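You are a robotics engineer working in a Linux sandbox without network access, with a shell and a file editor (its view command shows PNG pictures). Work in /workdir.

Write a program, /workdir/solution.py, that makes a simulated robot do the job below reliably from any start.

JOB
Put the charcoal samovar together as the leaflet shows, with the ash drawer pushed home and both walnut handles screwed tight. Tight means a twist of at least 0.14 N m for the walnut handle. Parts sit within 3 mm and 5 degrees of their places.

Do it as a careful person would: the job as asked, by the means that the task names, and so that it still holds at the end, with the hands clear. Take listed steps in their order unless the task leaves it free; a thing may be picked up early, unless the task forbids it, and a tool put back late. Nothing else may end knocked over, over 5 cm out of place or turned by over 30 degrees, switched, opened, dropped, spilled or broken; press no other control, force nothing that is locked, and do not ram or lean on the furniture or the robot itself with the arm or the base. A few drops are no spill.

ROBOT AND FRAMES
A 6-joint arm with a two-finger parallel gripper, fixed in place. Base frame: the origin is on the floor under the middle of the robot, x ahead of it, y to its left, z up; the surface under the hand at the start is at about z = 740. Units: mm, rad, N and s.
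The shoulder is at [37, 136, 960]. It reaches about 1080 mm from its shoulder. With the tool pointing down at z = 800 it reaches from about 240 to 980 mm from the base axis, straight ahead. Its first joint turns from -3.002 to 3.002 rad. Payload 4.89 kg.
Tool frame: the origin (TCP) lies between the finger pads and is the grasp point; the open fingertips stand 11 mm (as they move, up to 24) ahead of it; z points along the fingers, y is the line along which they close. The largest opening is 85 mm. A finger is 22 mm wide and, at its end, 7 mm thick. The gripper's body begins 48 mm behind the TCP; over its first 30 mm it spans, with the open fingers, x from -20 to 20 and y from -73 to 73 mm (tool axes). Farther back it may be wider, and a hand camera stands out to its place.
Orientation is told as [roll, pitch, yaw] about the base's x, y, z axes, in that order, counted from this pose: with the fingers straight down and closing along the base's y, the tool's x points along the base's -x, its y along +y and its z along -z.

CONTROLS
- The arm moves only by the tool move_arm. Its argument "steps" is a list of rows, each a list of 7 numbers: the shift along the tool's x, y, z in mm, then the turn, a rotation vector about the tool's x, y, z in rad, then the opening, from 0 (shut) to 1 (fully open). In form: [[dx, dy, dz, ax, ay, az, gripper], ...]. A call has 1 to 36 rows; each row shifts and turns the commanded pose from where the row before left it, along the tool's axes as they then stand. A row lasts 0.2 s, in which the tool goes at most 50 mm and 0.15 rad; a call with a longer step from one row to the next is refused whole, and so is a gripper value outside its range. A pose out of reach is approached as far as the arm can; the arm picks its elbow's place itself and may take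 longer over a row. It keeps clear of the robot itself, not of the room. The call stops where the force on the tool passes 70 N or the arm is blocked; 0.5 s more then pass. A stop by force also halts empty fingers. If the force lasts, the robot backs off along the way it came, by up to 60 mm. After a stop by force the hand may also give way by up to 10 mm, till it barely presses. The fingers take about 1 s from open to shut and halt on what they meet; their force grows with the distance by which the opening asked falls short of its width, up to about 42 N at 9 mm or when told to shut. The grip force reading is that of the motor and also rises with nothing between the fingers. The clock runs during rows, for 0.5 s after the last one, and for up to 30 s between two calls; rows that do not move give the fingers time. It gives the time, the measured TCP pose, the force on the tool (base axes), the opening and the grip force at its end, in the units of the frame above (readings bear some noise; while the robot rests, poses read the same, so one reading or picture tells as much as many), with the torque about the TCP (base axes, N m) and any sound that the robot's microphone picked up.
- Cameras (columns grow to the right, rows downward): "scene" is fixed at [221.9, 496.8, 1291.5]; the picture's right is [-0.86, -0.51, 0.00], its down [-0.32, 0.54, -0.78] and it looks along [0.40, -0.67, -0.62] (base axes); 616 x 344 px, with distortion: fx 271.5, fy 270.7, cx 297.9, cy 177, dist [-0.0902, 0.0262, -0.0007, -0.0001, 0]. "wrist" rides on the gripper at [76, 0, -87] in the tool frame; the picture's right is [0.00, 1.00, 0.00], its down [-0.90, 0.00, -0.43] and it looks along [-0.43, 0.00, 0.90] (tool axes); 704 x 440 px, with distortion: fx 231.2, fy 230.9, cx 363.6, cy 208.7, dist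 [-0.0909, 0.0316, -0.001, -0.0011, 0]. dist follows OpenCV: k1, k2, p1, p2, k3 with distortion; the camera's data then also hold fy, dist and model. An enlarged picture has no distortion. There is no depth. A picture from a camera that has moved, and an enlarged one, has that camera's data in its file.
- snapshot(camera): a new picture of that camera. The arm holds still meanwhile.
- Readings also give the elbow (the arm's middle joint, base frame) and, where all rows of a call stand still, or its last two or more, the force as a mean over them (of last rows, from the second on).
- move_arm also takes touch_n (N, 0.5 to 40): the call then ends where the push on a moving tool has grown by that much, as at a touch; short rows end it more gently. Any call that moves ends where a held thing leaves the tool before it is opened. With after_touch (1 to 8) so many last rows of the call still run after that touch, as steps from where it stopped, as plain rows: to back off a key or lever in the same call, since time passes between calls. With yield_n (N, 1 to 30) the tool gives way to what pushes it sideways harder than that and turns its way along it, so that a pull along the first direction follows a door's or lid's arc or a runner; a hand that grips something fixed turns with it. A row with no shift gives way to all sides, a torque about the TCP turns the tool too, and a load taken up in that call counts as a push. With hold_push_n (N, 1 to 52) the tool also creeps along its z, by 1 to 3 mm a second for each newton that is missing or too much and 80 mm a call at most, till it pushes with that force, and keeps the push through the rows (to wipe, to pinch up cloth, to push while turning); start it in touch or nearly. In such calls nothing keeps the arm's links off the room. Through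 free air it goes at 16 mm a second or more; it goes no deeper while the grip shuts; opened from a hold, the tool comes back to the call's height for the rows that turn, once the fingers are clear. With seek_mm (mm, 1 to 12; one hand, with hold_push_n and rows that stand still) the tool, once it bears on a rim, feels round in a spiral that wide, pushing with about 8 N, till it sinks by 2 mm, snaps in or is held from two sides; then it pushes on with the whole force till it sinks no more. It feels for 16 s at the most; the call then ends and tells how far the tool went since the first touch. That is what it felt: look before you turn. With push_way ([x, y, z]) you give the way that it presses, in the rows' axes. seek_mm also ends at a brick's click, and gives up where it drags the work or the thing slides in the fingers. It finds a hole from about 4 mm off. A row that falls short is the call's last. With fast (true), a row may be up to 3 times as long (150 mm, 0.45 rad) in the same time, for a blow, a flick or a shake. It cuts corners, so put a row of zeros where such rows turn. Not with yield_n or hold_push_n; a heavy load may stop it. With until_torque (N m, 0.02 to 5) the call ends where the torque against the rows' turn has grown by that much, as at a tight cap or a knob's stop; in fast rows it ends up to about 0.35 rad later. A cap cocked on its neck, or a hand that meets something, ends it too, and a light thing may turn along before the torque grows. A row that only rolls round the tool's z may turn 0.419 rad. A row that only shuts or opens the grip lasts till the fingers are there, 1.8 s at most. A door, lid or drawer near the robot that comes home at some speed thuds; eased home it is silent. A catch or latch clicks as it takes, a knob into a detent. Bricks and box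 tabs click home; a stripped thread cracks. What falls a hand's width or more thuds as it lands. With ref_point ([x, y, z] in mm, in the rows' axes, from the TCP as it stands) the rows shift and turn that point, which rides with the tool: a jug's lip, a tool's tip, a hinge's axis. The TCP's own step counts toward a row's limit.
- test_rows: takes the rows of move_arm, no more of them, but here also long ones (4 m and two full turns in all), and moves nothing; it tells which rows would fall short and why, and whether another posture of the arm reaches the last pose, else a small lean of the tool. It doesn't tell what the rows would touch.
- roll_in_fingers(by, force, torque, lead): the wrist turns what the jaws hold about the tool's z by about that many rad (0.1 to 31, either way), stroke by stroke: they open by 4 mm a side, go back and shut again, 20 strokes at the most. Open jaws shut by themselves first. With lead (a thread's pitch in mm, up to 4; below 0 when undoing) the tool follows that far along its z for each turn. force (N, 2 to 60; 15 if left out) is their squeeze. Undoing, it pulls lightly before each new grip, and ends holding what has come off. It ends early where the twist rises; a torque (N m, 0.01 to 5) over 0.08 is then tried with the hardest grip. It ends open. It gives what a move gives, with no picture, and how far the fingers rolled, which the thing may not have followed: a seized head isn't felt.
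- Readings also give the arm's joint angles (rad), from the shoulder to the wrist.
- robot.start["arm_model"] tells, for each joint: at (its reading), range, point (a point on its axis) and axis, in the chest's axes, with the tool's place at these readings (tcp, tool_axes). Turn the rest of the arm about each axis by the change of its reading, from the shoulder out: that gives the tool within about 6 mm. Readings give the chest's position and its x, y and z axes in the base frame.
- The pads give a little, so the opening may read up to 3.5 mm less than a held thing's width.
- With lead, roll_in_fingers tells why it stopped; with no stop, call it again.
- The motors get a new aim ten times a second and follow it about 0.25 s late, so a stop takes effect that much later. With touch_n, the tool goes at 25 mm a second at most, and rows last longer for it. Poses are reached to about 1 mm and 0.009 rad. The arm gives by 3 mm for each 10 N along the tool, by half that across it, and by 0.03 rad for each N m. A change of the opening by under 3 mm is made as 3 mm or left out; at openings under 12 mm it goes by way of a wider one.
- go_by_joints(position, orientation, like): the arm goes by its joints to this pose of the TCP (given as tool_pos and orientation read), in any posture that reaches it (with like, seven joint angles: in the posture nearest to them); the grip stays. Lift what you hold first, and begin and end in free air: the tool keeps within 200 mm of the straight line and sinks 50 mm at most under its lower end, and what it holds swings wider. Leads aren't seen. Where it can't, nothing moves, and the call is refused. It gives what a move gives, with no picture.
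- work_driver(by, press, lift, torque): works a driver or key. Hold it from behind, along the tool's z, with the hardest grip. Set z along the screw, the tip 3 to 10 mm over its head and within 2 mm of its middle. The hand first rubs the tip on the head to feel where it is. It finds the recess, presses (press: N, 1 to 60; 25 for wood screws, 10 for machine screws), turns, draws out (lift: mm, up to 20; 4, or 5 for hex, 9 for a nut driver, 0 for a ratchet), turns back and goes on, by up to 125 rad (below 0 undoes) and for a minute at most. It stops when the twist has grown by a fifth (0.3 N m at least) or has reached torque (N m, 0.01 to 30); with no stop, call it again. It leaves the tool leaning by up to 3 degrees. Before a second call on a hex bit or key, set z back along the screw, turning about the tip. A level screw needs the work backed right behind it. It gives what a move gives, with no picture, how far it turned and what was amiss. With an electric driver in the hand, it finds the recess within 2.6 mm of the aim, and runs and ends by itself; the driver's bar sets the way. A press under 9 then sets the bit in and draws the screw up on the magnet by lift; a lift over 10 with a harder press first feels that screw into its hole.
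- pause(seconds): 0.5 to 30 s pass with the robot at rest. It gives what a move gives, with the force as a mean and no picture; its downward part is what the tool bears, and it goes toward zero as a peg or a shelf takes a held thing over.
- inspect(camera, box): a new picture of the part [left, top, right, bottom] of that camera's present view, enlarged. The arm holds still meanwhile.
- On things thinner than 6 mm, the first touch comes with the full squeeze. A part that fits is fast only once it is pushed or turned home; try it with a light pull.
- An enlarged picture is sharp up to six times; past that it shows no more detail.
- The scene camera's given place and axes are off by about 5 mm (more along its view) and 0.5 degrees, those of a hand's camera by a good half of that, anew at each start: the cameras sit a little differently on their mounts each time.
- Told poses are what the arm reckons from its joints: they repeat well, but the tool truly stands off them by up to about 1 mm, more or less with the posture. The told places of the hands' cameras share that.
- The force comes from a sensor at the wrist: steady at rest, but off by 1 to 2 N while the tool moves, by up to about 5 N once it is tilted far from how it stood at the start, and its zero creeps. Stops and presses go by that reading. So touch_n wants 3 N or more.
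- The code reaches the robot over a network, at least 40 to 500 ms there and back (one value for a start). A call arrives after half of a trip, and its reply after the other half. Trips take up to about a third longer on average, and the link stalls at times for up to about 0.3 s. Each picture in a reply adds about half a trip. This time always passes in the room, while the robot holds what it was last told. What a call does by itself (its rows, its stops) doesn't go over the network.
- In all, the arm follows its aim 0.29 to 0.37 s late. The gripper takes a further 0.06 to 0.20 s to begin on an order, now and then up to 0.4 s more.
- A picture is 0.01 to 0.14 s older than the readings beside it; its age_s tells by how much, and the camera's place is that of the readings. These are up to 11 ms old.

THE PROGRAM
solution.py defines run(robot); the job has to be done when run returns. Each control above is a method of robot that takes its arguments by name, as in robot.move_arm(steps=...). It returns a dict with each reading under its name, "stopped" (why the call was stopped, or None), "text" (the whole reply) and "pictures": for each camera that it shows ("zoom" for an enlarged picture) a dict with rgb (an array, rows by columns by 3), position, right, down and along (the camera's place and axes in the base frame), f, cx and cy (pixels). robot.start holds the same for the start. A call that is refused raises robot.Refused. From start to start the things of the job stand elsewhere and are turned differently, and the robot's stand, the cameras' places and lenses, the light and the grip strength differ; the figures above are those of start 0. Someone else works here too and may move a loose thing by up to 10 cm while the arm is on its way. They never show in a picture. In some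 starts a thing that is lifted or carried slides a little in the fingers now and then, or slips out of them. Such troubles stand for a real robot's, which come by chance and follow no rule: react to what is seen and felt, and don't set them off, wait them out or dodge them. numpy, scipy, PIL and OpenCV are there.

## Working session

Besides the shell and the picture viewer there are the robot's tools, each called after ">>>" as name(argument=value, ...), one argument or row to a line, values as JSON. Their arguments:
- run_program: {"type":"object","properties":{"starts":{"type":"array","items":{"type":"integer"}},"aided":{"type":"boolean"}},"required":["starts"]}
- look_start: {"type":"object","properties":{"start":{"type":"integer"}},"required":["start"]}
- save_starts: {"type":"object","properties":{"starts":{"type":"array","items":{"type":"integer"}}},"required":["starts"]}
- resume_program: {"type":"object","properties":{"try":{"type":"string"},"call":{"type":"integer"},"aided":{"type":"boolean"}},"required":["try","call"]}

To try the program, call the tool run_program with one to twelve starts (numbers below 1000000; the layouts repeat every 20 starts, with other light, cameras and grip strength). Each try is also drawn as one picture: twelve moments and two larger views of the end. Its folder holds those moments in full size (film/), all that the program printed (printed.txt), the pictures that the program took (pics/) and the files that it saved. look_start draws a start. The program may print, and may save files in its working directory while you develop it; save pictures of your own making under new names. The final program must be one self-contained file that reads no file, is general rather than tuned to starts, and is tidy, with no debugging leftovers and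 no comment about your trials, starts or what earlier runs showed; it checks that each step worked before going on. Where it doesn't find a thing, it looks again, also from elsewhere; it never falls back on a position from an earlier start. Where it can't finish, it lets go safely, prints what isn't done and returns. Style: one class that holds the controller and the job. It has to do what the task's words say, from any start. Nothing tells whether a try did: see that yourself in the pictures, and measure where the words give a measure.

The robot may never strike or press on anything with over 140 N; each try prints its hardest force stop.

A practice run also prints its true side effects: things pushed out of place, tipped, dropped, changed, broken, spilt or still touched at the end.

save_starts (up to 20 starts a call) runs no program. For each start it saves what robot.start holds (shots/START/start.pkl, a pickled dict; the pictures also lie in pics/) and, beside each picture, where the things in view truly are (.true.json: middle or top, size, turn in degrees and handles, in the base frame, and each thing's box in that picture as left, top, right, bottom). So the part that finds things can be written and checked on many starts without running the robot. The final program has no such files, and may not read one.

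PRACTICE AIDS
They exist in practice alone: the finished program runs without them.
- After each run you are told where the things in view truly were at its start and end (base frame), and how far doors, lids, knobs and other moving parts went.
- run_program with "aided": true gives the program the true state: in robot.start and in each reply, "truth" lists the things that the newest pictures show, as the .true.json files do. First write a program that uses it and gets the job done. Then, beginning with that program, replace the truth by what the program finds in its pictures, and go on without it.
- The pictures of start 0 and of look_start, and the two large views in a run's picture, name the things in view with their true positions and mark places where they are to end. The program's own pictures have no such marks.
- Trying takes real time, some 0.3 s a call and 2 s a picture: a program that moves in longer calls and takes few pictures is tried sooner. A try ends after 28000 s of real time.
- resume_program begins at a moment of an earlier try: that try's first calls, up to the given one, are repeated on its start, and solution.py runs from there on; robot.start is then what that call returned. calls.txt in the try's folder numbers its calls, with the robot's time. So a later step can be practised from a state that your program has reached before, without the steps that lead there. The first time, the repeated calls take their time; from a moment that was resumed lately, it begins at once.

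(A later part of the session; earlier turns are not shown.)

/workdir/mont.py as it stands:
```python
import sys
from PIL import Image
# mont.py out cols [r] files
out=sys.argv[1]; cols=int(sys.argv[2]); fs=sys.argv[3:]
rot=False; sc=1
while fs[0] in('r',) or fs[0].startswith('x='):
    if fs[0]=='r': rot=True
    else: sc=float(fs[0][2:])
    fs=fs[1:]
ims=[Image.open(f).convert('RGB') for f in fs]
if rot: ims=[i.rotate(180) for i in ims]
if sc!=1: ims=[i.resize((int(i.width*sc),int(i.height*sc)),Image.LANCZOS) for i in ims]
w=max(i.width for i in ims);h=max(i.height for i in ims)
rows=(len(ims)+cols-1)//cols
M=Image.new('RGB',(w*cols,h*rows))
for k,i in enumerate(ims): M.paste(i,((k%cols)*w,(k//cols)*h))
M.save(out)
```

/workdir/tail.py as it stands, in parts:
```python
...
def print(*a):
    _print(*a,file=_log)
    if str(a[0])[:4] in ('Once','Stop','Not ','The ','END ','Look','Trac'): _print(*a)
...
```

```bash
cd /workdir; cat src/f_do.py
```

```text
    # ----- choosing grips ----------------------------------------------------------------------

    def rater(self, part):
        """A function that rates a pose of the hand round a part: low is good, inf won't do."""
        others = self.obstacles(part)
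        top_at = self.height_map(self.table, part)

        def rate(grip, T, offsets=()):
            for gap in (grip.width, grip.opening):
                if self.height_over_floor(apply(T, hand_of(gap).whole.corners)) < 1.2:
                    return np.inf
            near = others[norm(others - apply(T, (0, 0, -60)), axis=1) < 190]
            near = near[norm(apply(inv(T), near) * (0.8, 1, 0.5) - (16, 0, -35), axis=1) < 125]
            room = 99
            way = [pose(offset) @ T for offset in offsets]
            poses = [(grip.opening, T), (grip.width, T), (grip.opening, T @ pose((0, 0, -25))),
                     (grip.opening, T @ BACK)] + [(grip.width, at) for at in way]
            for gap, at in poses:
                room = min(room, hand_clearance(gap, at, near))
                if room < 1.5:
                    return np.inf
            stops = (T @ BACK, T, *way)
            if any(self.joints_for(at) is None for at in (*stops, pose(70 * UP) @ T)):
                return np.inf
            arm_room = min(self.arm_room(at, top_at) for at in stops)
            if arm_room < 5:
                return np.inf
            tries = sum(norm(B[:3, 3] - T[:3, 3]) < 15 and norm(turn_of(inv(B) @ T)) < 0.4
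                        for B in self.tried)
            return (3 * max(1 - room / 10, 0) ** 2 + max(1 - arm_room / 50, 0) ** 2
                    + 0.6 * tries ** 2)

        return rate

    def choose_grip(self, part, grips, rate_goal):
        """The best grip that suits both the part's place and a goal that rate_goal offers."""
        rate = self.rater(part)
        best, lowest = None, np.inf
        for grip in sorted(grips, key=lambda grip: grip.cost):
            if grip.cost >= lowest - 0.25:
                break
            cost = grip.cost + rate(grip, part.pose @ grip.tool)
            if cost >= lowest or hand_clearance(grip.width + 5, grip.tool, part.model.cloud) < 0:
                continue
            room = hand_clearance(grip.opening, grip.tool, part.model.cloud)
            if room < 2.5:
                continue
            more, grip.goal = rate_goal(grip, rate)
            cost += more + 3 * max(1 - room / 10, 0) ** 2
            if cost < lowest:
                best, lowest = grip, cost
        return best

    @staticmethod
    def best_goal(grip, rate, goals, offsets=()):
        """Of (cost, pose) goals for a part, the one that is best with the hand counted in."""
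        goals = [(cost + 0.5 * abs(course_of(P @ grip.tool)[3]), P) for cost, P in goals]
        best = (np.inf, None)
        for cost, P in sorted(goals, key=lambda goal: goal[0]):
            if cost >= best[0]:
                break
            best = min(best, (cost + rate(grip, P @ grip.tool, offsets), P), key=lambda g: g[0])
        return best

    def grip_for_seat(self, part, step):
        """A grip with which the part can go straight to its seat, or None.

        A lying key that the arm cannot bring in square goes in askew, and is turned later."""
        lying_key = part.kind == 'tap key' and tilt_of(part.pose) > 0.5
        grips = grips_for(part, SITES[part.kind][:1], step.leans)
        for askew in (0, 0.8, -0.8) if lying_key else (0,):
            seat = self.samovar.pose @ step.seat @ spin(askew)
            goals = [(0, P) for P in alike_poses(part.kind, seat)]
            offsets = step.way_in @ seat[:3, :3].T
            grip = self.choose_grip(part, grips,
                                    lambda grip, rate: self.best_goal(grip, rate, goals, offsets))
            if grip:
                stage = leaflet_step(part.kind, step.seat @ spin(askew), step.way_in)
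                grip.step = stage if lying_key else step
                return grip
        return None

    def free_spots(self, part):
        """The roomiest places on the trays, and one before the samovar, as (cost, point)."""
        here = middle_of(part)
        grid = np.array([(x, y, 4) for x, y in product(range(-90, 91, 15), repeat=2)])
        spots = np.concatenate([apply(tray.pose, grid) for tray in self.trays
                                if tray.pose is not None] + [[here]])
        room = cKDTree(self.obstacles(part)[:, :2]).query(spots[:, :2])[0] - part.model.radius
        costs = np.maximum(1 - room / 45, 0) ** 2 + norm(spots[:, :2] - here[:2], axis=1) / 500
        chosen = []
        for k in np.argsort(costs):
            if len(chosen) < 3 and all(norm(spots[k] - spot) > 50 for _, spot in chosen):
                chosen.append((costs[k], spots[k]))
        return chosen + [(1.5, self.samovar.pose[:3, 3] - (250, 0, 0))]

    def rested_at(self, part, turn, spot):
        """A part's pose when it is turned so and just touches the floor at a spot."""
        corners = apply(turn, part.model.corners)
        middle = apply(turn, part.model.middle)
        return pose((*(spot[:2] - middle[:2]), self.floor_at(spot) - corners[:, 2].min())) @ turn

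    def grip_for_turning(self, part, step):
        """A grip that brings a part nearer to standing free, or the key to lying flat."""
        spots = self.free_spots(part)
        others = cKDTree(self.obstacles(part))
        axis = UP
        if part.kind == 'tap key':
            axis = np.array([np.copysign(0.98, part.pose[2, 0]), 0, -0.2])
        tilt = angle_between(part.pose[:3, :3] @ axis, UP)
        rights_itself = part.kind not in ('fire pipe', 'walnut handle')
        aims = [0] + [aim for aim in (0.7, 1.05) if rights_itself and tilt > aim + 0.3]
        aims += [PI / 2] * int(tilt > 1.8) + [tilt]

        known = {}

        def unhandy(P):
            """How hard a part that is let go at P will be to take up again."""
            if aim:
                return abs(np.arctan2(P[1, 2], -P[0, 2]))
            before, part.pose = part.pose, tidied(part.kind, P)
            lie = tuple(np.r_[3 * part.pose[:3, :3].ravel(), middle_of(part) / 25].round())
            if lie not in known:
                grip = self.grip_for_seat(part, step)
                known[lie] = 0.5 * grip.cost if grip else 5
            part.pose = before
            return known[lie]

        def has_room(P):
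            points = apply(P, part.model.corners[::3])
            return np.isinf(others.query(points, distance_upper_bound=7)[0]).all()

        def rate_goal(grip, rate):
            level = pointing(0) @ inv(grip.tool)
            level[:3, 3] = 0
            now = angle_between(level[:3, :3] @ axis, UP)
            turn = swing(level[:3, :3] @ axis, UP, 1 - aim / max(now, 1e-6)) @ level
            goals = [(cost + drop / 8,
                      pose((0, 0, drop)) @ self.rested_at(part, spin(yaw) @ turn, spot))
                     for (cost, spot), yaw, drop in
                     product(spots, np.arange(8) * PI / 4, (0, 8, 16) if aim else (0,))]
            return self.best_goal(grip, rate,
                                  [(cost + unhandy(P), P) for cost, P in goals if has_room(P)])

        for aim in aims:
            grips = grips_for(part, SITES[part.kind][::-1], (-PI, 0, PI), lean_cost=0)
            for grip in grips:
                tilt_after = abs(angle_between(-grip.tool[:3, 2], axis) - aim)
                grip.cost += (PI - tilt_of(part.pose @ grip.tool)) ** 2
                grip.cost += tilt_after ** 2 if tilt_after < FLATTEST else np.inf
            grip = self.choose_grip(part, grips, rate_goal)
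            if grip:
                return grip
        return None

    def stroke_for(self, part):
        """Where the shut fingers can press on a hemmed-in part, and a shift that frees it."""
        others = self.obstacles(part)
        others = others[norm(others - middle_of(part), axis=1) < 250]
        tree = cKDTree(others)
        cloud = apply(part.pose, part.model.cloud)
        tops = cloud[part.model.cloud_normals @ part.pose[2, :3] > 0.8]
        shifts = lathe([(45, 0)], sides=16)[0]
        rooms = [[tree.query(cloud[::3] + shift * share)[0].min() for share in (0.15, 0.3, 0.6, 1)]
                 for shift in shifts]
        strokes = [(0.3 * norm(top - tops.mean(0)) + 2 * abs(yaw) - np.minimum(room, 20).mean(),
                    top, yaw, shift) for shift, room in zip(shifts, rooms)
                   for top in tops[::len(tops) // 25 + 1] for yaw in np.arange(-3, 4) * PI / 6]
        for _, top, yaw, shift in sorted(strokes, key=lambda stroke: stroke[0]):
            T = pose(top + UP * tip_reach(0)) @ pointing(yaw)
            tried = any(norm(B - T) < 6 for B in self.tried)
            if (not tried and hand_clearance(0, T, cloud) > -1.5 and self.joints_for(T) is not None
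                    and all(hand_clearance(0, pose(shift * share) @ T, others) > 2
                            for share in (0, 0.3, 0.6, 1))):
                return T, shift
        raise RuntimeError(f'there is no room to get at the {part.kind}')

    # ----- handling parts ----------------------------------------------------------------------

    def picture_of(self, part, margin):
        """A picture of a part and its surroundings from where the hand is."""
        return self.picture(middle_of(part) + (part.model.radius + margin) * SIX_WAYS)

    def pick(self, part, grip):
        """Look once more from close by, and take the part."""
        planned = part.pose
        self.opening = grip.opening
        self.tried.append(planned @ grip.tool)
        self.travel(planned @ grip.tool @ BACK)
        self.review([self.picture_of(part, 25)], part.kind)
        if part.state != 'loose':
            raise RuntimeError(f'the {part.kind} is no longer there')
        part.pose = nearest_alike(part.kind, part.pose, planned)
        T = part.pose @ grip.tool
        change = inv(planned @ grip.tool) @ T
        if norm(change[:3, 3]) > 10 or norm(turn_of(change)) > 0.25:
            raise RuntimeError(f'the {part.kind} lies otherwise than it seemed')
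        T[2, 3] += max(1.2 - self.height_over_floor(apply(T, hand_of(grip.width).whole.corners)), 0)
        self.move([T @ BACK, T @ pose((0, 0, -35))], pace=10)
        self.move([T], pace=5, touch=6)
        if norm(self.tool[:3, 3] - T[:3, 3]) < 3:
            self.set_opening(0)
        if not -4 < self.reading['finger_gap'] - grip.width < 3:
            self.set_opening(grip.opening)
            self.move([self.aim @ BACK], pace=8)
            part.state = 'missing'
            raise RuntimeError(f'the fingers missed the {part.kind}')
        if part.kind == 'tap key' and self.stands(part):
            self.holder.pose, self.holder.state = part.pose, 'loose'
        self.in_hand = inv(self.tool) @ part.pose
        self.in_hand[1, 3] -= apply(self.in_hand, grip.point)[1]
        self.held, self.grip, self.way_out, part.state = part, grip, [], 'held'
        if self.stands(part):
            part.taken_at = part.pose

    def draw_out(self, part):
        """Press lightly on a part that cannot be gripped, and draw it into the open."""
        T, shift = self.stroke_for(part)
        self.tried.append(T)
        self.opening = 0
        self.travel(T @ BACK)
        self.move([pose(-5 * UP) @ T], pace=3, touch=3)
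        if self.tool[2, 3] < T[2, 3] + 4:
            row = [*(self.tool[:3, :3].T @ shift / 15), 0, 0, 0, 0]
            self.take_reply(self.robot.move_arm(steps=[row] * 15, hold_push_n=4))
            part.pose, part.state = pose(shift) @ part.pose, 'missing'
        self.move([self.aim @ BACK], pace=8)

    def measure_in_hand(self, view):
        """See how the held part sits in the fingers, where it may have slid or swung."""
        part, tool = self.held, self.tool
        expected = part.pose
        spreads = (1.5, 0.3, 1.0, 0.01, 0.05, 0.06 if part.kind == 'teapot' else 0.01)

        def fitted(start):
            part.pose = start
            part.pose = refit(part, [view], spreads, (4, 2, 1, 0.7, 0.7), tool)
            return judge(view, part, view.colours).edges, part.pose

        edges, best = fitted(expected)
        if edges < 0.62:
            pivot, screens = apply(expected, self.grip.point), screen_triangles(view, part)
            trials = [pose(tool[:3, 2] * slid) @ about(pivot, pose(turn=tool[:3, 1] * swung))
                      @ expected for slid, swung in product((0, 5, 10), np.arange(-5, 6) * 0.1)]
            other = fitted(max(
                trials, key=lambda P: slide(view, view.colours, part.model, P, screens, 2)[0]))
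            if other[0] > edges + 0.04:
                edges, best = other
        part.pose = best if edges > 0.35 else expected
        self.in_hand = inv(tool) @ part.pose
        if edges <= 0.35:
            raise RuntimeError(f'the {part.kind} sits askew in the fingers')

    def tool_for(self, goal):
        """The tool pose that brings the held part to a goal."""
        return nearest_alike(self.held.kind, goal, self.held.pose) @ inv(self.in_hand)

    def release(self):
        """Open the fingers and draw the hand straight back."""
        part, self.held = self.held, None
        part.state, part.views = 'loose', []
        self.set_opening(self.grip.opening)
        self.move([self.aim @ BACK] * 2, pace=8)

    def set_down(self, goal):
        """Put the held part down on a free place."""
        above = pose((0, 0, 22))
        self.travel(above @ goal @ inv(self.in_hand))
        self.measure_in_hand(self.picture(corners_of(self.held)))
        T = self.tool_for(goal)
        self.move([above @ T], pace=8)
        self.move([pose((0, 0, -4)) @ T], pace=3, touch=4)
        self.release()

    def resting_place(self):
        """A tool pose that puts the held part back where it stood, or else on a free spot."""
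        part = self.held
        if part.taken_at is not None:
            T = self.tool_for(part.taken_at)
            if PI - tilt_of(T) < STEEPEST + 0.05 and self.joints_for(T) is not None:
                return T
        turn = pointing(0) @ pose(turn=turn_of(self.in_hand))
        return self.rested_at(part, turn, self.free_spots(part)[0][1]) @ inv(self.in_hand)

    def give_up_hold(self):
        """After a mishap: put aside what is still in the fingers, or else set it down below."""
        try:
            if self.held:
                self.feel_way(self.way_out or [pose(10 * UP) @ self.aim], 15)
                self.travel(pose(30 * UP) @ self.resting_place())
        except (RuntimeError, self.robot.Refused) as trouble:
            print(f'No way back: {trouble}.')
        try:
            if self.held:
                height = self.height_over_floor(corners_of(self.held))
                self.move([pose(-(height + 5) * UP) @ self.aim], pace=4, touch=4)
                self.release()
        except RuntimeError as trouble:
            print(f'While letting go: {trouble}.')

    def seat_of(self, step):
        """Where a part belongs, going by the part that it sits on."""
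        seat = self.samovar.pose @ step.seat
        for below in self.parts:
            if below.kind == step.sits_on and below.state == 'seated':
                level = (seat[2, 3] - below.pose[2, 3]) / below.pose[2, 2]
                seat[:2, 3] = apply(below.pose, (0, 0, level))[:2]
        return seat

    def off_seat(self, part, step):
        """How far a part is from its place, as a shift and a turn."""
        off = inv(nearest_alike(part.kind, self.samovar.pose @ step.seat, part.pose)) @ part.pose
        return norm(off[:3, 3]), norm(turn_of(off))

    def check_samovar(self, view, least_shift):
        """Refine the samovar's pose from a picture; tells whether it is where it should be."""
        samovar, before = self.samovar, self.samovar.pose
        samovar.pose = refit(samovar, [view], (3, 3, 0.2, 0.001, 0.001, 0.02), (5, 2, 1.2, 1, 1))
        fit = judge(view, samovar, view.colours)
        found, samovar.pose = samovar.pose, before
        if fit.shown > 0.1 and fit.edges < 0.45:
            return False
        if fit.shown > 0.1 and norm(found[:3, 3] - before[:3, 3]) >= least_shift:
            self.shift_samovar(found)
        return True

    def line_up(self, step):
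        """Hold the part before its seat, true to what the camera shows of both."""
        part = self.held
        for _ in range(4):
            seat = self.seat_of(step)
            view = self.picture(np.r_[corners_of(part),
                                      seat[:3, 3] + SIX_WAYS * (70, 70, 0)])
            self.measure_in_hand(view)
            if not self.check_samovar(view, 1.3 if step.sits_on else 0):
                return False
            T = pose(seat[:3, :3] @ step.way_in[-1]) @ self.tool_for(self.seat_of(step))
            change = inv(self.tool) @ T
            self.feel_way([T])
            if norm(change[:3, 3]) < 3 and norm(turn_of(change)) < 0.04:
                break
        return True

    def push_home(self, step, depth_left):
        """Push the held part in till depth_left remains, feeling round where it catches."""
        seat, length = self.seat_of(step), norm(step.way_in[-1])
        way = -seat[:3, :3] @ step.way_in[-1] / length
        slack = max(2.5, 0.12 * length)
        idle = np.array(self.reading['contact_force'])

        def short():
            return (seat[:3, 3] - self.held.pose[:3, 3]) @ way - depth_left

        def press(force):
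            self.move([pose(way * (max(short(), 0) + slack + 3)) @ self.aim], pace=3, touch=force)
            return short() < slack

        for force in (5, 10, 10, 10, 10):
            if not press(force):
                push = self.reading['contact_force'] - idle
                aside = push - way * (push @ way)
                self.move([pose(0.6 * aside / max(norm(aside), 1.5)) @ self.aim])
            elif force > 5 or depth_left:
                return True
        if short() < length - 16:
            return False
        self.take_reply(self.robot.move_arm(steps=[[0] * 7] * 4, hold_push_n=10, seek_mm=4,
                                            push_way=(self.tool[:3, :3].T @ way).tolist()))
        return press(5)

    def centre(self, step):
        """Shift a part of the stack onto the samovar's axis, so that the plays do not add up."""
        for _ in range(3):
            off = (self.samovar.pose @ step.seat - self.held.pose)[:3, 3] * (1, 1, 0)
            if norm(off) < 0.7:
                break
            self.move([pose(2 * UP) @ self.aim, pose(2 * UP + off) @ self.aim], pace=2, touch=6)
            self.move([pose(-6 * UP) @ self.aim], pace=2, touch=4)

    def screw_tight(self):
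        """Turn the held handle down its stud till it takes the twist."""
        part, self.held = self.held, None
        for _ in range(6):
            self.take_reply(self.robot.roll_in_fingers(by=31, force=15, torque=TIGHT, lead=1.0))
            if self.reading['stopped']:
                break
        part.tight = 'rose to the torque' in str(self.reading['stopped'])
        self.held, self.grip.opening = part, self.reading['finger_gap']

    def insert(self, step):
        """Carry the held part to its seat and push it in, a handle as far as the thread."""
        part = self.held
        screwed = part.kind == 'walnut handle'
        goal = inv(self.samovar.pose) @ self.grip.goal
        for _ in range(3):
            way = [self.samovar.pose @ pose(offset) @ goal @ inv(self.in_hand)
                   for offset in step.way_in @ step.seat[:3, :3].T]
            off = apply(inv(self.samovar.pose @ step.seat), part.pose[:3, 3])
            if norm(off - np.linspace(0, step.way_in[-1], 15), axis=1).min() < 8:
                self.feel_way(way[::-1], 20)
            raised = [pose(2.5 * UP) @ T for T in way]
            self.travel(raised[0])
            self.way_out = way[::-1]
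            if len(way) > 1:
                self.feel_way(raised[1:])
            if not self.line_up(step):
                self.move(self.way_out, pace=8)
                self.way_out = []
                self.find_samovar(self.samovar.pose[:3, 3])
            elif screwed and (norm(self.in_hand[:2, 3]) > 2 or tilt_of(self.in_hand) < PI - 0.05):
                raise RuntimeError('the handle does not sit on the axis of the hand')
            elif self.push_home(step, STUD_TOUCH if screwed else 0):
                return
        raise RuntimeError(f'the {part.kind} does not go in')

    def put_on(self, step):
        """Fit the held part, let go and look how it sits."""
        part = self.held
        screwed = part.kind == 'walnut handle'
        if not screwed or self.off_seat(part, step)[0] > STUD_TOUCH + 1.5:
            self.insert(step)
        if screwed:
            self.screw_tight()
        if step.sits_on:
            self.centre(step)
        self.release()
        view = self.picture_of(part, 50)
        self.check_samovar(view, 1.3)
        part.pose = nearest_alike(part.kind, self.seat_of(step), part.pose)
        shifts = (5, 5, 0.2) if part.kind == 'ash drawer' else (2, 2, 1)
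        part.pose = refit(part, [view], (*shifts, 0.015, 0.015, 0.05), (5, 3, 2, 1.2, 1))
        return agrees(judge(view, part, view.colours))

    # ----- the job -----------------------------------------------------------------------------

    def sits(self, part, step):
        shift, turn = self.off_seat(part, step)
        return shift < 2.8 and turn < 0.05 and (part.tight or part.kind != 'walnut handle')

    def try_step(self, step):
        """Fit a part, or turn it where it cannot be taken as it lies. Gives it once it sits."""
        part = self.find(step)
        if self.sits(part, step):
            return part
        grip = self.grip_for_seat(part, step)
        if grip:
            self.pick(part, grip)
            # A key that went in from the side is judged later, by a look from above.
            judged = self.put_on(grip.step) and grip.step is step
            return part if judged and self.sits(part, step) else None
        grip = self.grip_for_turning(part, step)
        if grip:
            self.pick(part, grip)
            self.set_down(grip.goal)
        else:
            self.draw_out(part)
        return None

    def do_step(self, step):
        for _ in range(14):
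            try:
                step.part = self.try_step(step)
            except (RuntimeError, self.robot.Refused) as trouble:
                print(f'Once more: {trouble}.')
                self.give_up_hold()
            if step.part:
                step.part.state = 'seated'
                return
        raise LookupError(f'the {step.kind} could not be fitted')

    def look_over(self):
        """View the work from both sides; a part that neither view bears out is to do again."""
        views = [self.look_at(middle_of(self.samovar) + 70 * UP, 380, 190, yaw, -0.75)
                 for yaw in (-0.5, 0.5)]
        for step in self.steps:
            fits = [judge(view, step.part, view.colours) for view in views]
            if min(fit.shown for fit in fits) > 0.4 and not any(map(agrees, fits)):
                step.part.state, step.part = 'missing', None

    def run(self):
        try:
            self.survey()
            for _ in range(2):
                undone = [step for step in self.steps if step.part is None]
                for step in undone:
                    self.do_step(step)
                if undone:
                    self.look_over()
        except (LookupError, RuntimeError, self.robot.Refused) as trouble:
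            print(f'Stopped: {trouble}.')
            self.give_up_hold()
        left = [step.kind for step in self.steps if step.part is None]
        print('Not done: ' + ', '.join(left) + '.' if left else 'The samovar is put together.')


def run(robot):
    SamovarBuilder(robot).run()
```

```bash
cd /workdir; P=runs/027_start105/pics; python mont.py /tmp/m.png 4 r x=0.5 $P/289_zoom.png $P/291_zoom.png $P/294_zoom.png $P/296_zoom.png $P/299_zoom.png $P/301_zoom.png $P/303_zoom.png $P/305_zoom.png $P/308_zoom.png $P/311_zoom.png $P/314_zoom.png $P/317_zoom.png; python - <<'E'
from PIL import Image
print(Image.open('/tmp/m.png').size)
E
```

```text
(1408, 663)
```

```bash
cd /workdir; cat src/e_see.py
```

```text
    # ----- looking -----------------------------------------------------------------------------

    def picture(self, points):
        """An enlarged picture from the hand's camera that takes in the given points."""
        lens = self.lens
        rays = apply(inv(self.tool @ self.mount), points)
        rays = (rays / rays[:, 2:].clip(1)).clip((-1.7, -1.1, 1), (1.7, 1.1, 1))
        matrix = np.array([[lens['f'], 0, lens['cx']], [0, lens['f'], lens['cy']], [0, 0, 1]])
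        uv = cv2.projectPoints(rays, np.zeros(3), np.zeros(3), matrix,
                               np.array(lens.get('dist', np.zeros(5)), float))[0][:, 0]
        size = np.array(lens['rgb'].shape[1::-1])
        low, high = uv.min(0).clip(0, size), uv.max(0).clip(0, size)
        half = size / 2 * np.max((high - low + 8) / size).clip(0.2, 1)
        middle = np.clip((low + high) / 2, half, size - half)
        frame = np.r_[middle - half, middle + half].round().astype(int).tolist()
        picture = self.robot.inspect(camera='wrist', box=frame)['pictures']['zoom']
        if self.gains is None:
            self.gains = colour_gains(picture['rgb'])
        hand = SimpleNamespace(kind='hand', state='known', pose=self.tool,
                               model=hand_of(int(round(self.reading['finger_gap']))).in_view)
        screens = [hand] + [thing for thing in self.solids()
                            if thing.state != 'missing' and thing.kind != 'tray']
        return make_view(picture, camera_of(picture) @ self.mount_error, self.gains, screens)

    def look_at(self, point, distance, radius, yaw=0.0, lean=-0.3, aside=0.0):
        """A picture of the surroundings of a point, taken clear of the fingers."""
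        ray = np.array([-0.17, 0, 0.985])
        top_at = self.height_map(self.table + TALLEST, self.held)
        for turn, more in product((yaw, yaw / 2), (0, -0.25, 0.25, -0.5)):
            T = (pose(point + (0, aside, 0)) @ pointing(turn, lean + more)
                 @ pose(-distance * ray - self.mount[:3, 3]))
            points = apply(T, self.moving_points())
            back = -T[:3, :3] @ ray
            T = pose(back / back[2] * max(np.max(top_at(points) + 21 - points[:, 2]), 0)) @ T
            if self.joints_for(T) is not None and self.arm_room(T, top_at) > 5:
                if not self.held:
                    self.opening = OPEN
                self.travel(T)
                return self.picture(point + lathe([(radius, 0)], sides=12)[0] @ T[:3, :3].T)
        raise RuntimeError('a place cannot be looked at')

    def search(self, views, things, tilt_sets, perch=None):
        """Look for those of the things that are missing; every one of the pictures must agree.

        A perch is a set of points, all at one height, on the samovar itself."""
        share = 0.25 if perch is None else 1
        floor_at = self.floor_at if perch is None else lambda point: perch[0, 2]
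        colours = [unclaimed(view, share) for view in views]

        def fits(trial):
            return [judge(view, trial, maps) for view, maps in zip(views, colours)]

        found = []
        for kind in sorted({thing.kind for thing in things if thing.state == 'missing'}):
            poses = [thing.pose for thing in things
                     if thing.kind == kind and thing.state == 'missing' and thing.pose is not None]
            for tilts in tilt_sets:
                poses += candidates(views[-1], colours[-1], kind, tilts, floor_at, perch)
            for trial in (new_thing(kind, P) for P in poses):
                if all(fit.shown > 0.5 for fit in fits(trial)):
                    trial.views = views
                    self.measure(trial)
                    evidence = sum(slide(view, maps, trial.model, trial.pose,
                                         screen_triangles(view), 0)[0]
                                   for view, maps in zip(views, colours))
                    found.append((evidence * (1.1 if self.stands(trial) else 1), trial))
        for _, trial in sorted(found, key=lambda entry: -entry[0]):
            apart = [(999 if thing.pose is None else norm(middle_of(thing) - middle_of(trial)),
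                      thing) for thing in things if thing.kind == trial.kind]
            missing = [entry for entry in apart if entry[1].state == 'missing']
            taken = any(gap < thing.model.radius and thing.state != 'missing'
                        for gap, thing in apart)
            if missing and not taken and convince(fits(trial)):
                thing = min(missing, key=lambda entry: entry[0])[1]
                thing.pose, thing.state = tidied(trial.kind, trial.pose), 'loose'
                thing.views = views
                if thing.kind != 'tray':
                    for view in views:
                        view.screens.append(thing)
                    colours = [unclaimed(view, share) for view in views]

    def stands(self, thing):
        origin = thing.pose[:3, 3]
        return tilt_of(thing.pose) < 0.08 and abs(origin[2] - self.floor_at(origin)) < 4

    def measure(self, thing):
        """Refine a loose thing's pose from its pictures, and let it rest on its floor."""
        if self.height_over_floor(corners_of(thing)) > 15 and len(thing.views) > 1:
            thing.pose = refit(thing, thing.views, PERCHED, (12, 8, 6, 4, 2))
        if not self.stands(thing):
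            thing.pose = refit(thing, thing.views, LYING, (4, 2, 1.2, 1))
        if self.stands(thing):
            thing.pose = thing.pose @ swing(UP, thing.pose[2, :3])
        over = self.height_over_floor(corners_of(thing))
        if thing.kind == 'samovar':
            over = thing.pose[2, 3] - self.table
        thing.pose = pose((0, 0, -over if -5 < over < 4 else 0)) @ thing.pose
        thing.pose = refit(thing, thing.views[-1:], STANDING, (4, 2, 1.2, 1))

    def tell_ends(self, handle):
        """A handle looks much alike from both ends; take the way round that fits it better."""
        view = handle.views[-1]
        before, edges = handle.pose, judge(view, handle, view.colours).edges
        handle.pose = tidied(handle.kind, end_for_end(handle.kind, before))
        self.measure(handle)
        if judge(view, handle, view.colours).edges < edges + 0.06:
            handle.pose = before

    def review(self, views, wanted):
        """Bring the places of the loose parts up to date with the last of the pictures."""
        view = views[-1]
        for part in [part for part in self.parts if part.state == 'loose']:
            sight = view.camera[:3, 3] - middle_of(part)
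            plain = norm(sight) < 400 and angle_between(sight, UP) < 1
            least = 0.25 if part.kind == wanted else 0.8 if plain else np.inf
            if judge(view, part, view.colours).shown < least:
                continue
            before = part.pose
            part.views = part.views[-1:] + [view]
            self.measure(part)
            if part.kind == wanted == 'walnut handle':
                self.tell_ends(part)
            if not agrees(judge(view, part, view.colours)):
                part.pose, part.state, part.views = before, 'missing', []
                for other in views:
                    other.screens = [thing for thing in other.screens if thing is not part]
        if norm(view.camera[:3, 3] - views[0].camera[:3, 3]) > 50:
            self.search(views, [part for part in self.parts if part.kind == wanted], FALLEN)
            self.search(views, [part for part in self.parts if part.kind != wanted], RESTING)

    def perches(self, step):
        """Where a fallen part may lie on the samovar: at its seat, on its top or on its plate."""
        covered = any(part.kind == 'tank lid' and part.state == 'seated' for part in self.parts)
        seat = [step.seat[:3, 3] + 5 * UP]
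        top = np.r_[np.zeros((1, 3)), lathe([(42, 0)], sides=6)[0]] + UP * (155 if covered else 64)
        plate = [(x, y, 12) for x, y in product((-130, -80), (-45, 0, 45))]
        return [apply(self.samovar.pose, points) for points in (seat, top, plate)]

    def find(self, step):
        """A loose part for a step, just seen and known from two sides."""
        fellows = [part for part in self.parts if part.kind == step.kind]

        def likeliest(state):
            """The part in the given state, else the one at the seat, else the most upright."""
            return min((p for p in fellows if p.state != 'seated'), key=lambda p: (
                p.state != state, p.pose is None or self.off_seat(p, step)[0] > 40,
                0 if p.pose is None else tilt_of(p.pose)))

        part = likeliest('missing')
        spots = [self.samovar.pose[:3, 3] + (x, y, 0)
                 for x, y in product((-260, -70, 140), (-460, -230, 0, 230, 460))]
        place = spots[2] if part.pose is None else middle_of(part)
        spots.sort(key=lambda spot: norm(spot - place))
        on_samovar = (middle_of(self.samovar) + self.perches(step)[0][0]) / 2 + 50 * UP
        for spot in [place, on_samovar] + spots:
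            views, likely = [], spot is place or spot is on_samovar
            for side in SIDES if likely else SIDES[1:3]:
                try:
                    view = (self.look_at(middle_of(part), 270, 105, *side)
                            if part.state == 'loose' else self.look_at(spot, 350, 170, *side))
                except RuntimeError as trouble:
                    print(f'Looking for the {step.kind}: {trouble}.')
                    continue
                fit = judge(view, self.samovar, view.colours)
                if fit.shown > 0.3 and fit.edges < 0.4:
                    self.find_samovar(self.samovar.pose[:3, 3])
                views = views[-1:] + [view]
                self.review(views, step.kind)
                for perch in self.perches(step) if spot is on_samovar and len(views) > 1 else ():
                    self.search(views, fellows, FALLEN, perch)
                part = likeliest('missing' if likely else 'loose')
                if part.state == 'loose' and len(part.views) > 1 and part.views[-1] is view:
                    return part
        raise LookupError(f'the {step.kind} is nowhere to be seen')

    def shift_samovar(self, P):
        """Take a new pose for the samovar; what sits on it goes along."""
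        for part in self.parts:
            if part.state == 'seated':
                part.pose = P @ inv(self.samovar.pose) @ part.pose
        self.samovar.pose = P

    def find_samovar(self, centre, others=()):
        """Look over the table from high up till the samovar, and the other things, are seen."""
        before, self.samovar.state = self.samovar.pose, 'missing'
        things = [self.samovar, *others]
        for dx, dy in ((0, 0), (-70, -300), (-70, 300), (130, 0), (130, -300), (130, 300),
                       (-170, 0)):
            try:
                view = self.look_at(np.r_[centre[:2] + (dx, dy), self.table], 500, 280, lean=0)
            except RuntimeError as trouble:
                print(f'Looking for the samovar: {trouble}.')
                continue
            view.screens = [thing for thing in view.screens if thing.state != 'seated']
            self.search([view], things, RESTING[:1])
            if all(thing.state != 'missing' for thing in things):
                break
        if self.samovar.state == 'missing':
            raise LookupError('the samovar is nowhere to be seen')
        if before is not None:
            found, self.samovar.pose = self.samovar.pose, before
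            self.shift_samovar(found)

    @staticmethod
    def measure_tray(tray, views):
        """Refine a tray's pose; it is nearly square, so a quarter turn is tried as well."""
        views = [by_warmth(view) for view in views]
        trials = [new_thing('tray', tray.pose @ spin(turn)) for turn in (0, PI / 2)]
        for trial in trials:
            trial.pose = refit(trial, views, STANDING, (25, 20, 15, 10, 6, 3, 2))
        tray.pose = max(trials, key=lambda trial: sum(judge(view, trial, view.colours).edges
                                                      for view in views)).pose

    def calibrate(self):
        """Find how the camera truly sits on the hand, from views of the samovar all round."""
        samovar = self.samovar
        views = [self.look_at(middle_of(samovar), distance, 135, *side)
                 for distance, *side in ((260, 0, 0, -220), (250, -1.3, -0.3), (230, 0, -0.9),
                                         (250, 1.3, -0.3), (260, 0, 0, 220))]
        start = samovar.pose

        def placed(x):
            return start @ pose(x[6:9], (0, 0, x[9]))

        def placing(x):
            return [inv(view.camera @ pose(x[:3], x[3:6]) @ pose(play[:3], play[3:])) @ placed(x)
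                    for view, play in zip(views, x[10:].reshape(-1, 6))]

        spreads = ([3] * 3 + [0.006] * 3 + [10, 10, 0.6, 0.05]
                   + ([0.3] * 3 + [0.0006] * 3) * len(views))
        x = adjust([(view, samovar.model, screen_triangles(view, samovar)) for view in views],
                   placing, spreads, (16, 8, 4, 2, 1.5, 1, 1, 1), 700)
        samovar.pose, error = placed(x), pose(x[:3], x[3:6])
        for view in views:
            view.camera = view.camera @ error
        if min(judge(view, samovar, view.colours).edges for view in views) < 0.5:
            return False
        self.mount_error = self.mount_error @ error
        self.table = samovar.pose[2, 3]
        return True

    def survey(self):
        """Find the samovar, the trays and the parts on them."""
        for _ in range(3):
            self.find_samovar(np.array([610.0, 0.0]), self.trays)
            if self.calibrate():
                break
        else:
            raise LookupError('the samovar cannot be made out')
        trays = sorted((tray for tray in self.trays if tray.pose is not None),
                       key=lambda tray: -tray.pose[1, 3])
        for yaws, tray in product(((0.6, -0.6), (-0.2, 1.1), (0.2, -1.1)), trays):
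            if any(part.state == 'missing' for part in self.parts):
                views = [self.look_at(middle_of(tray), 380, 185, yaw) for yaw in yaws]
                tray.pose[2, 3] = self.table
                self.measure_tray(tray, views)
                self.search(views, self.parts, RESTING)
```

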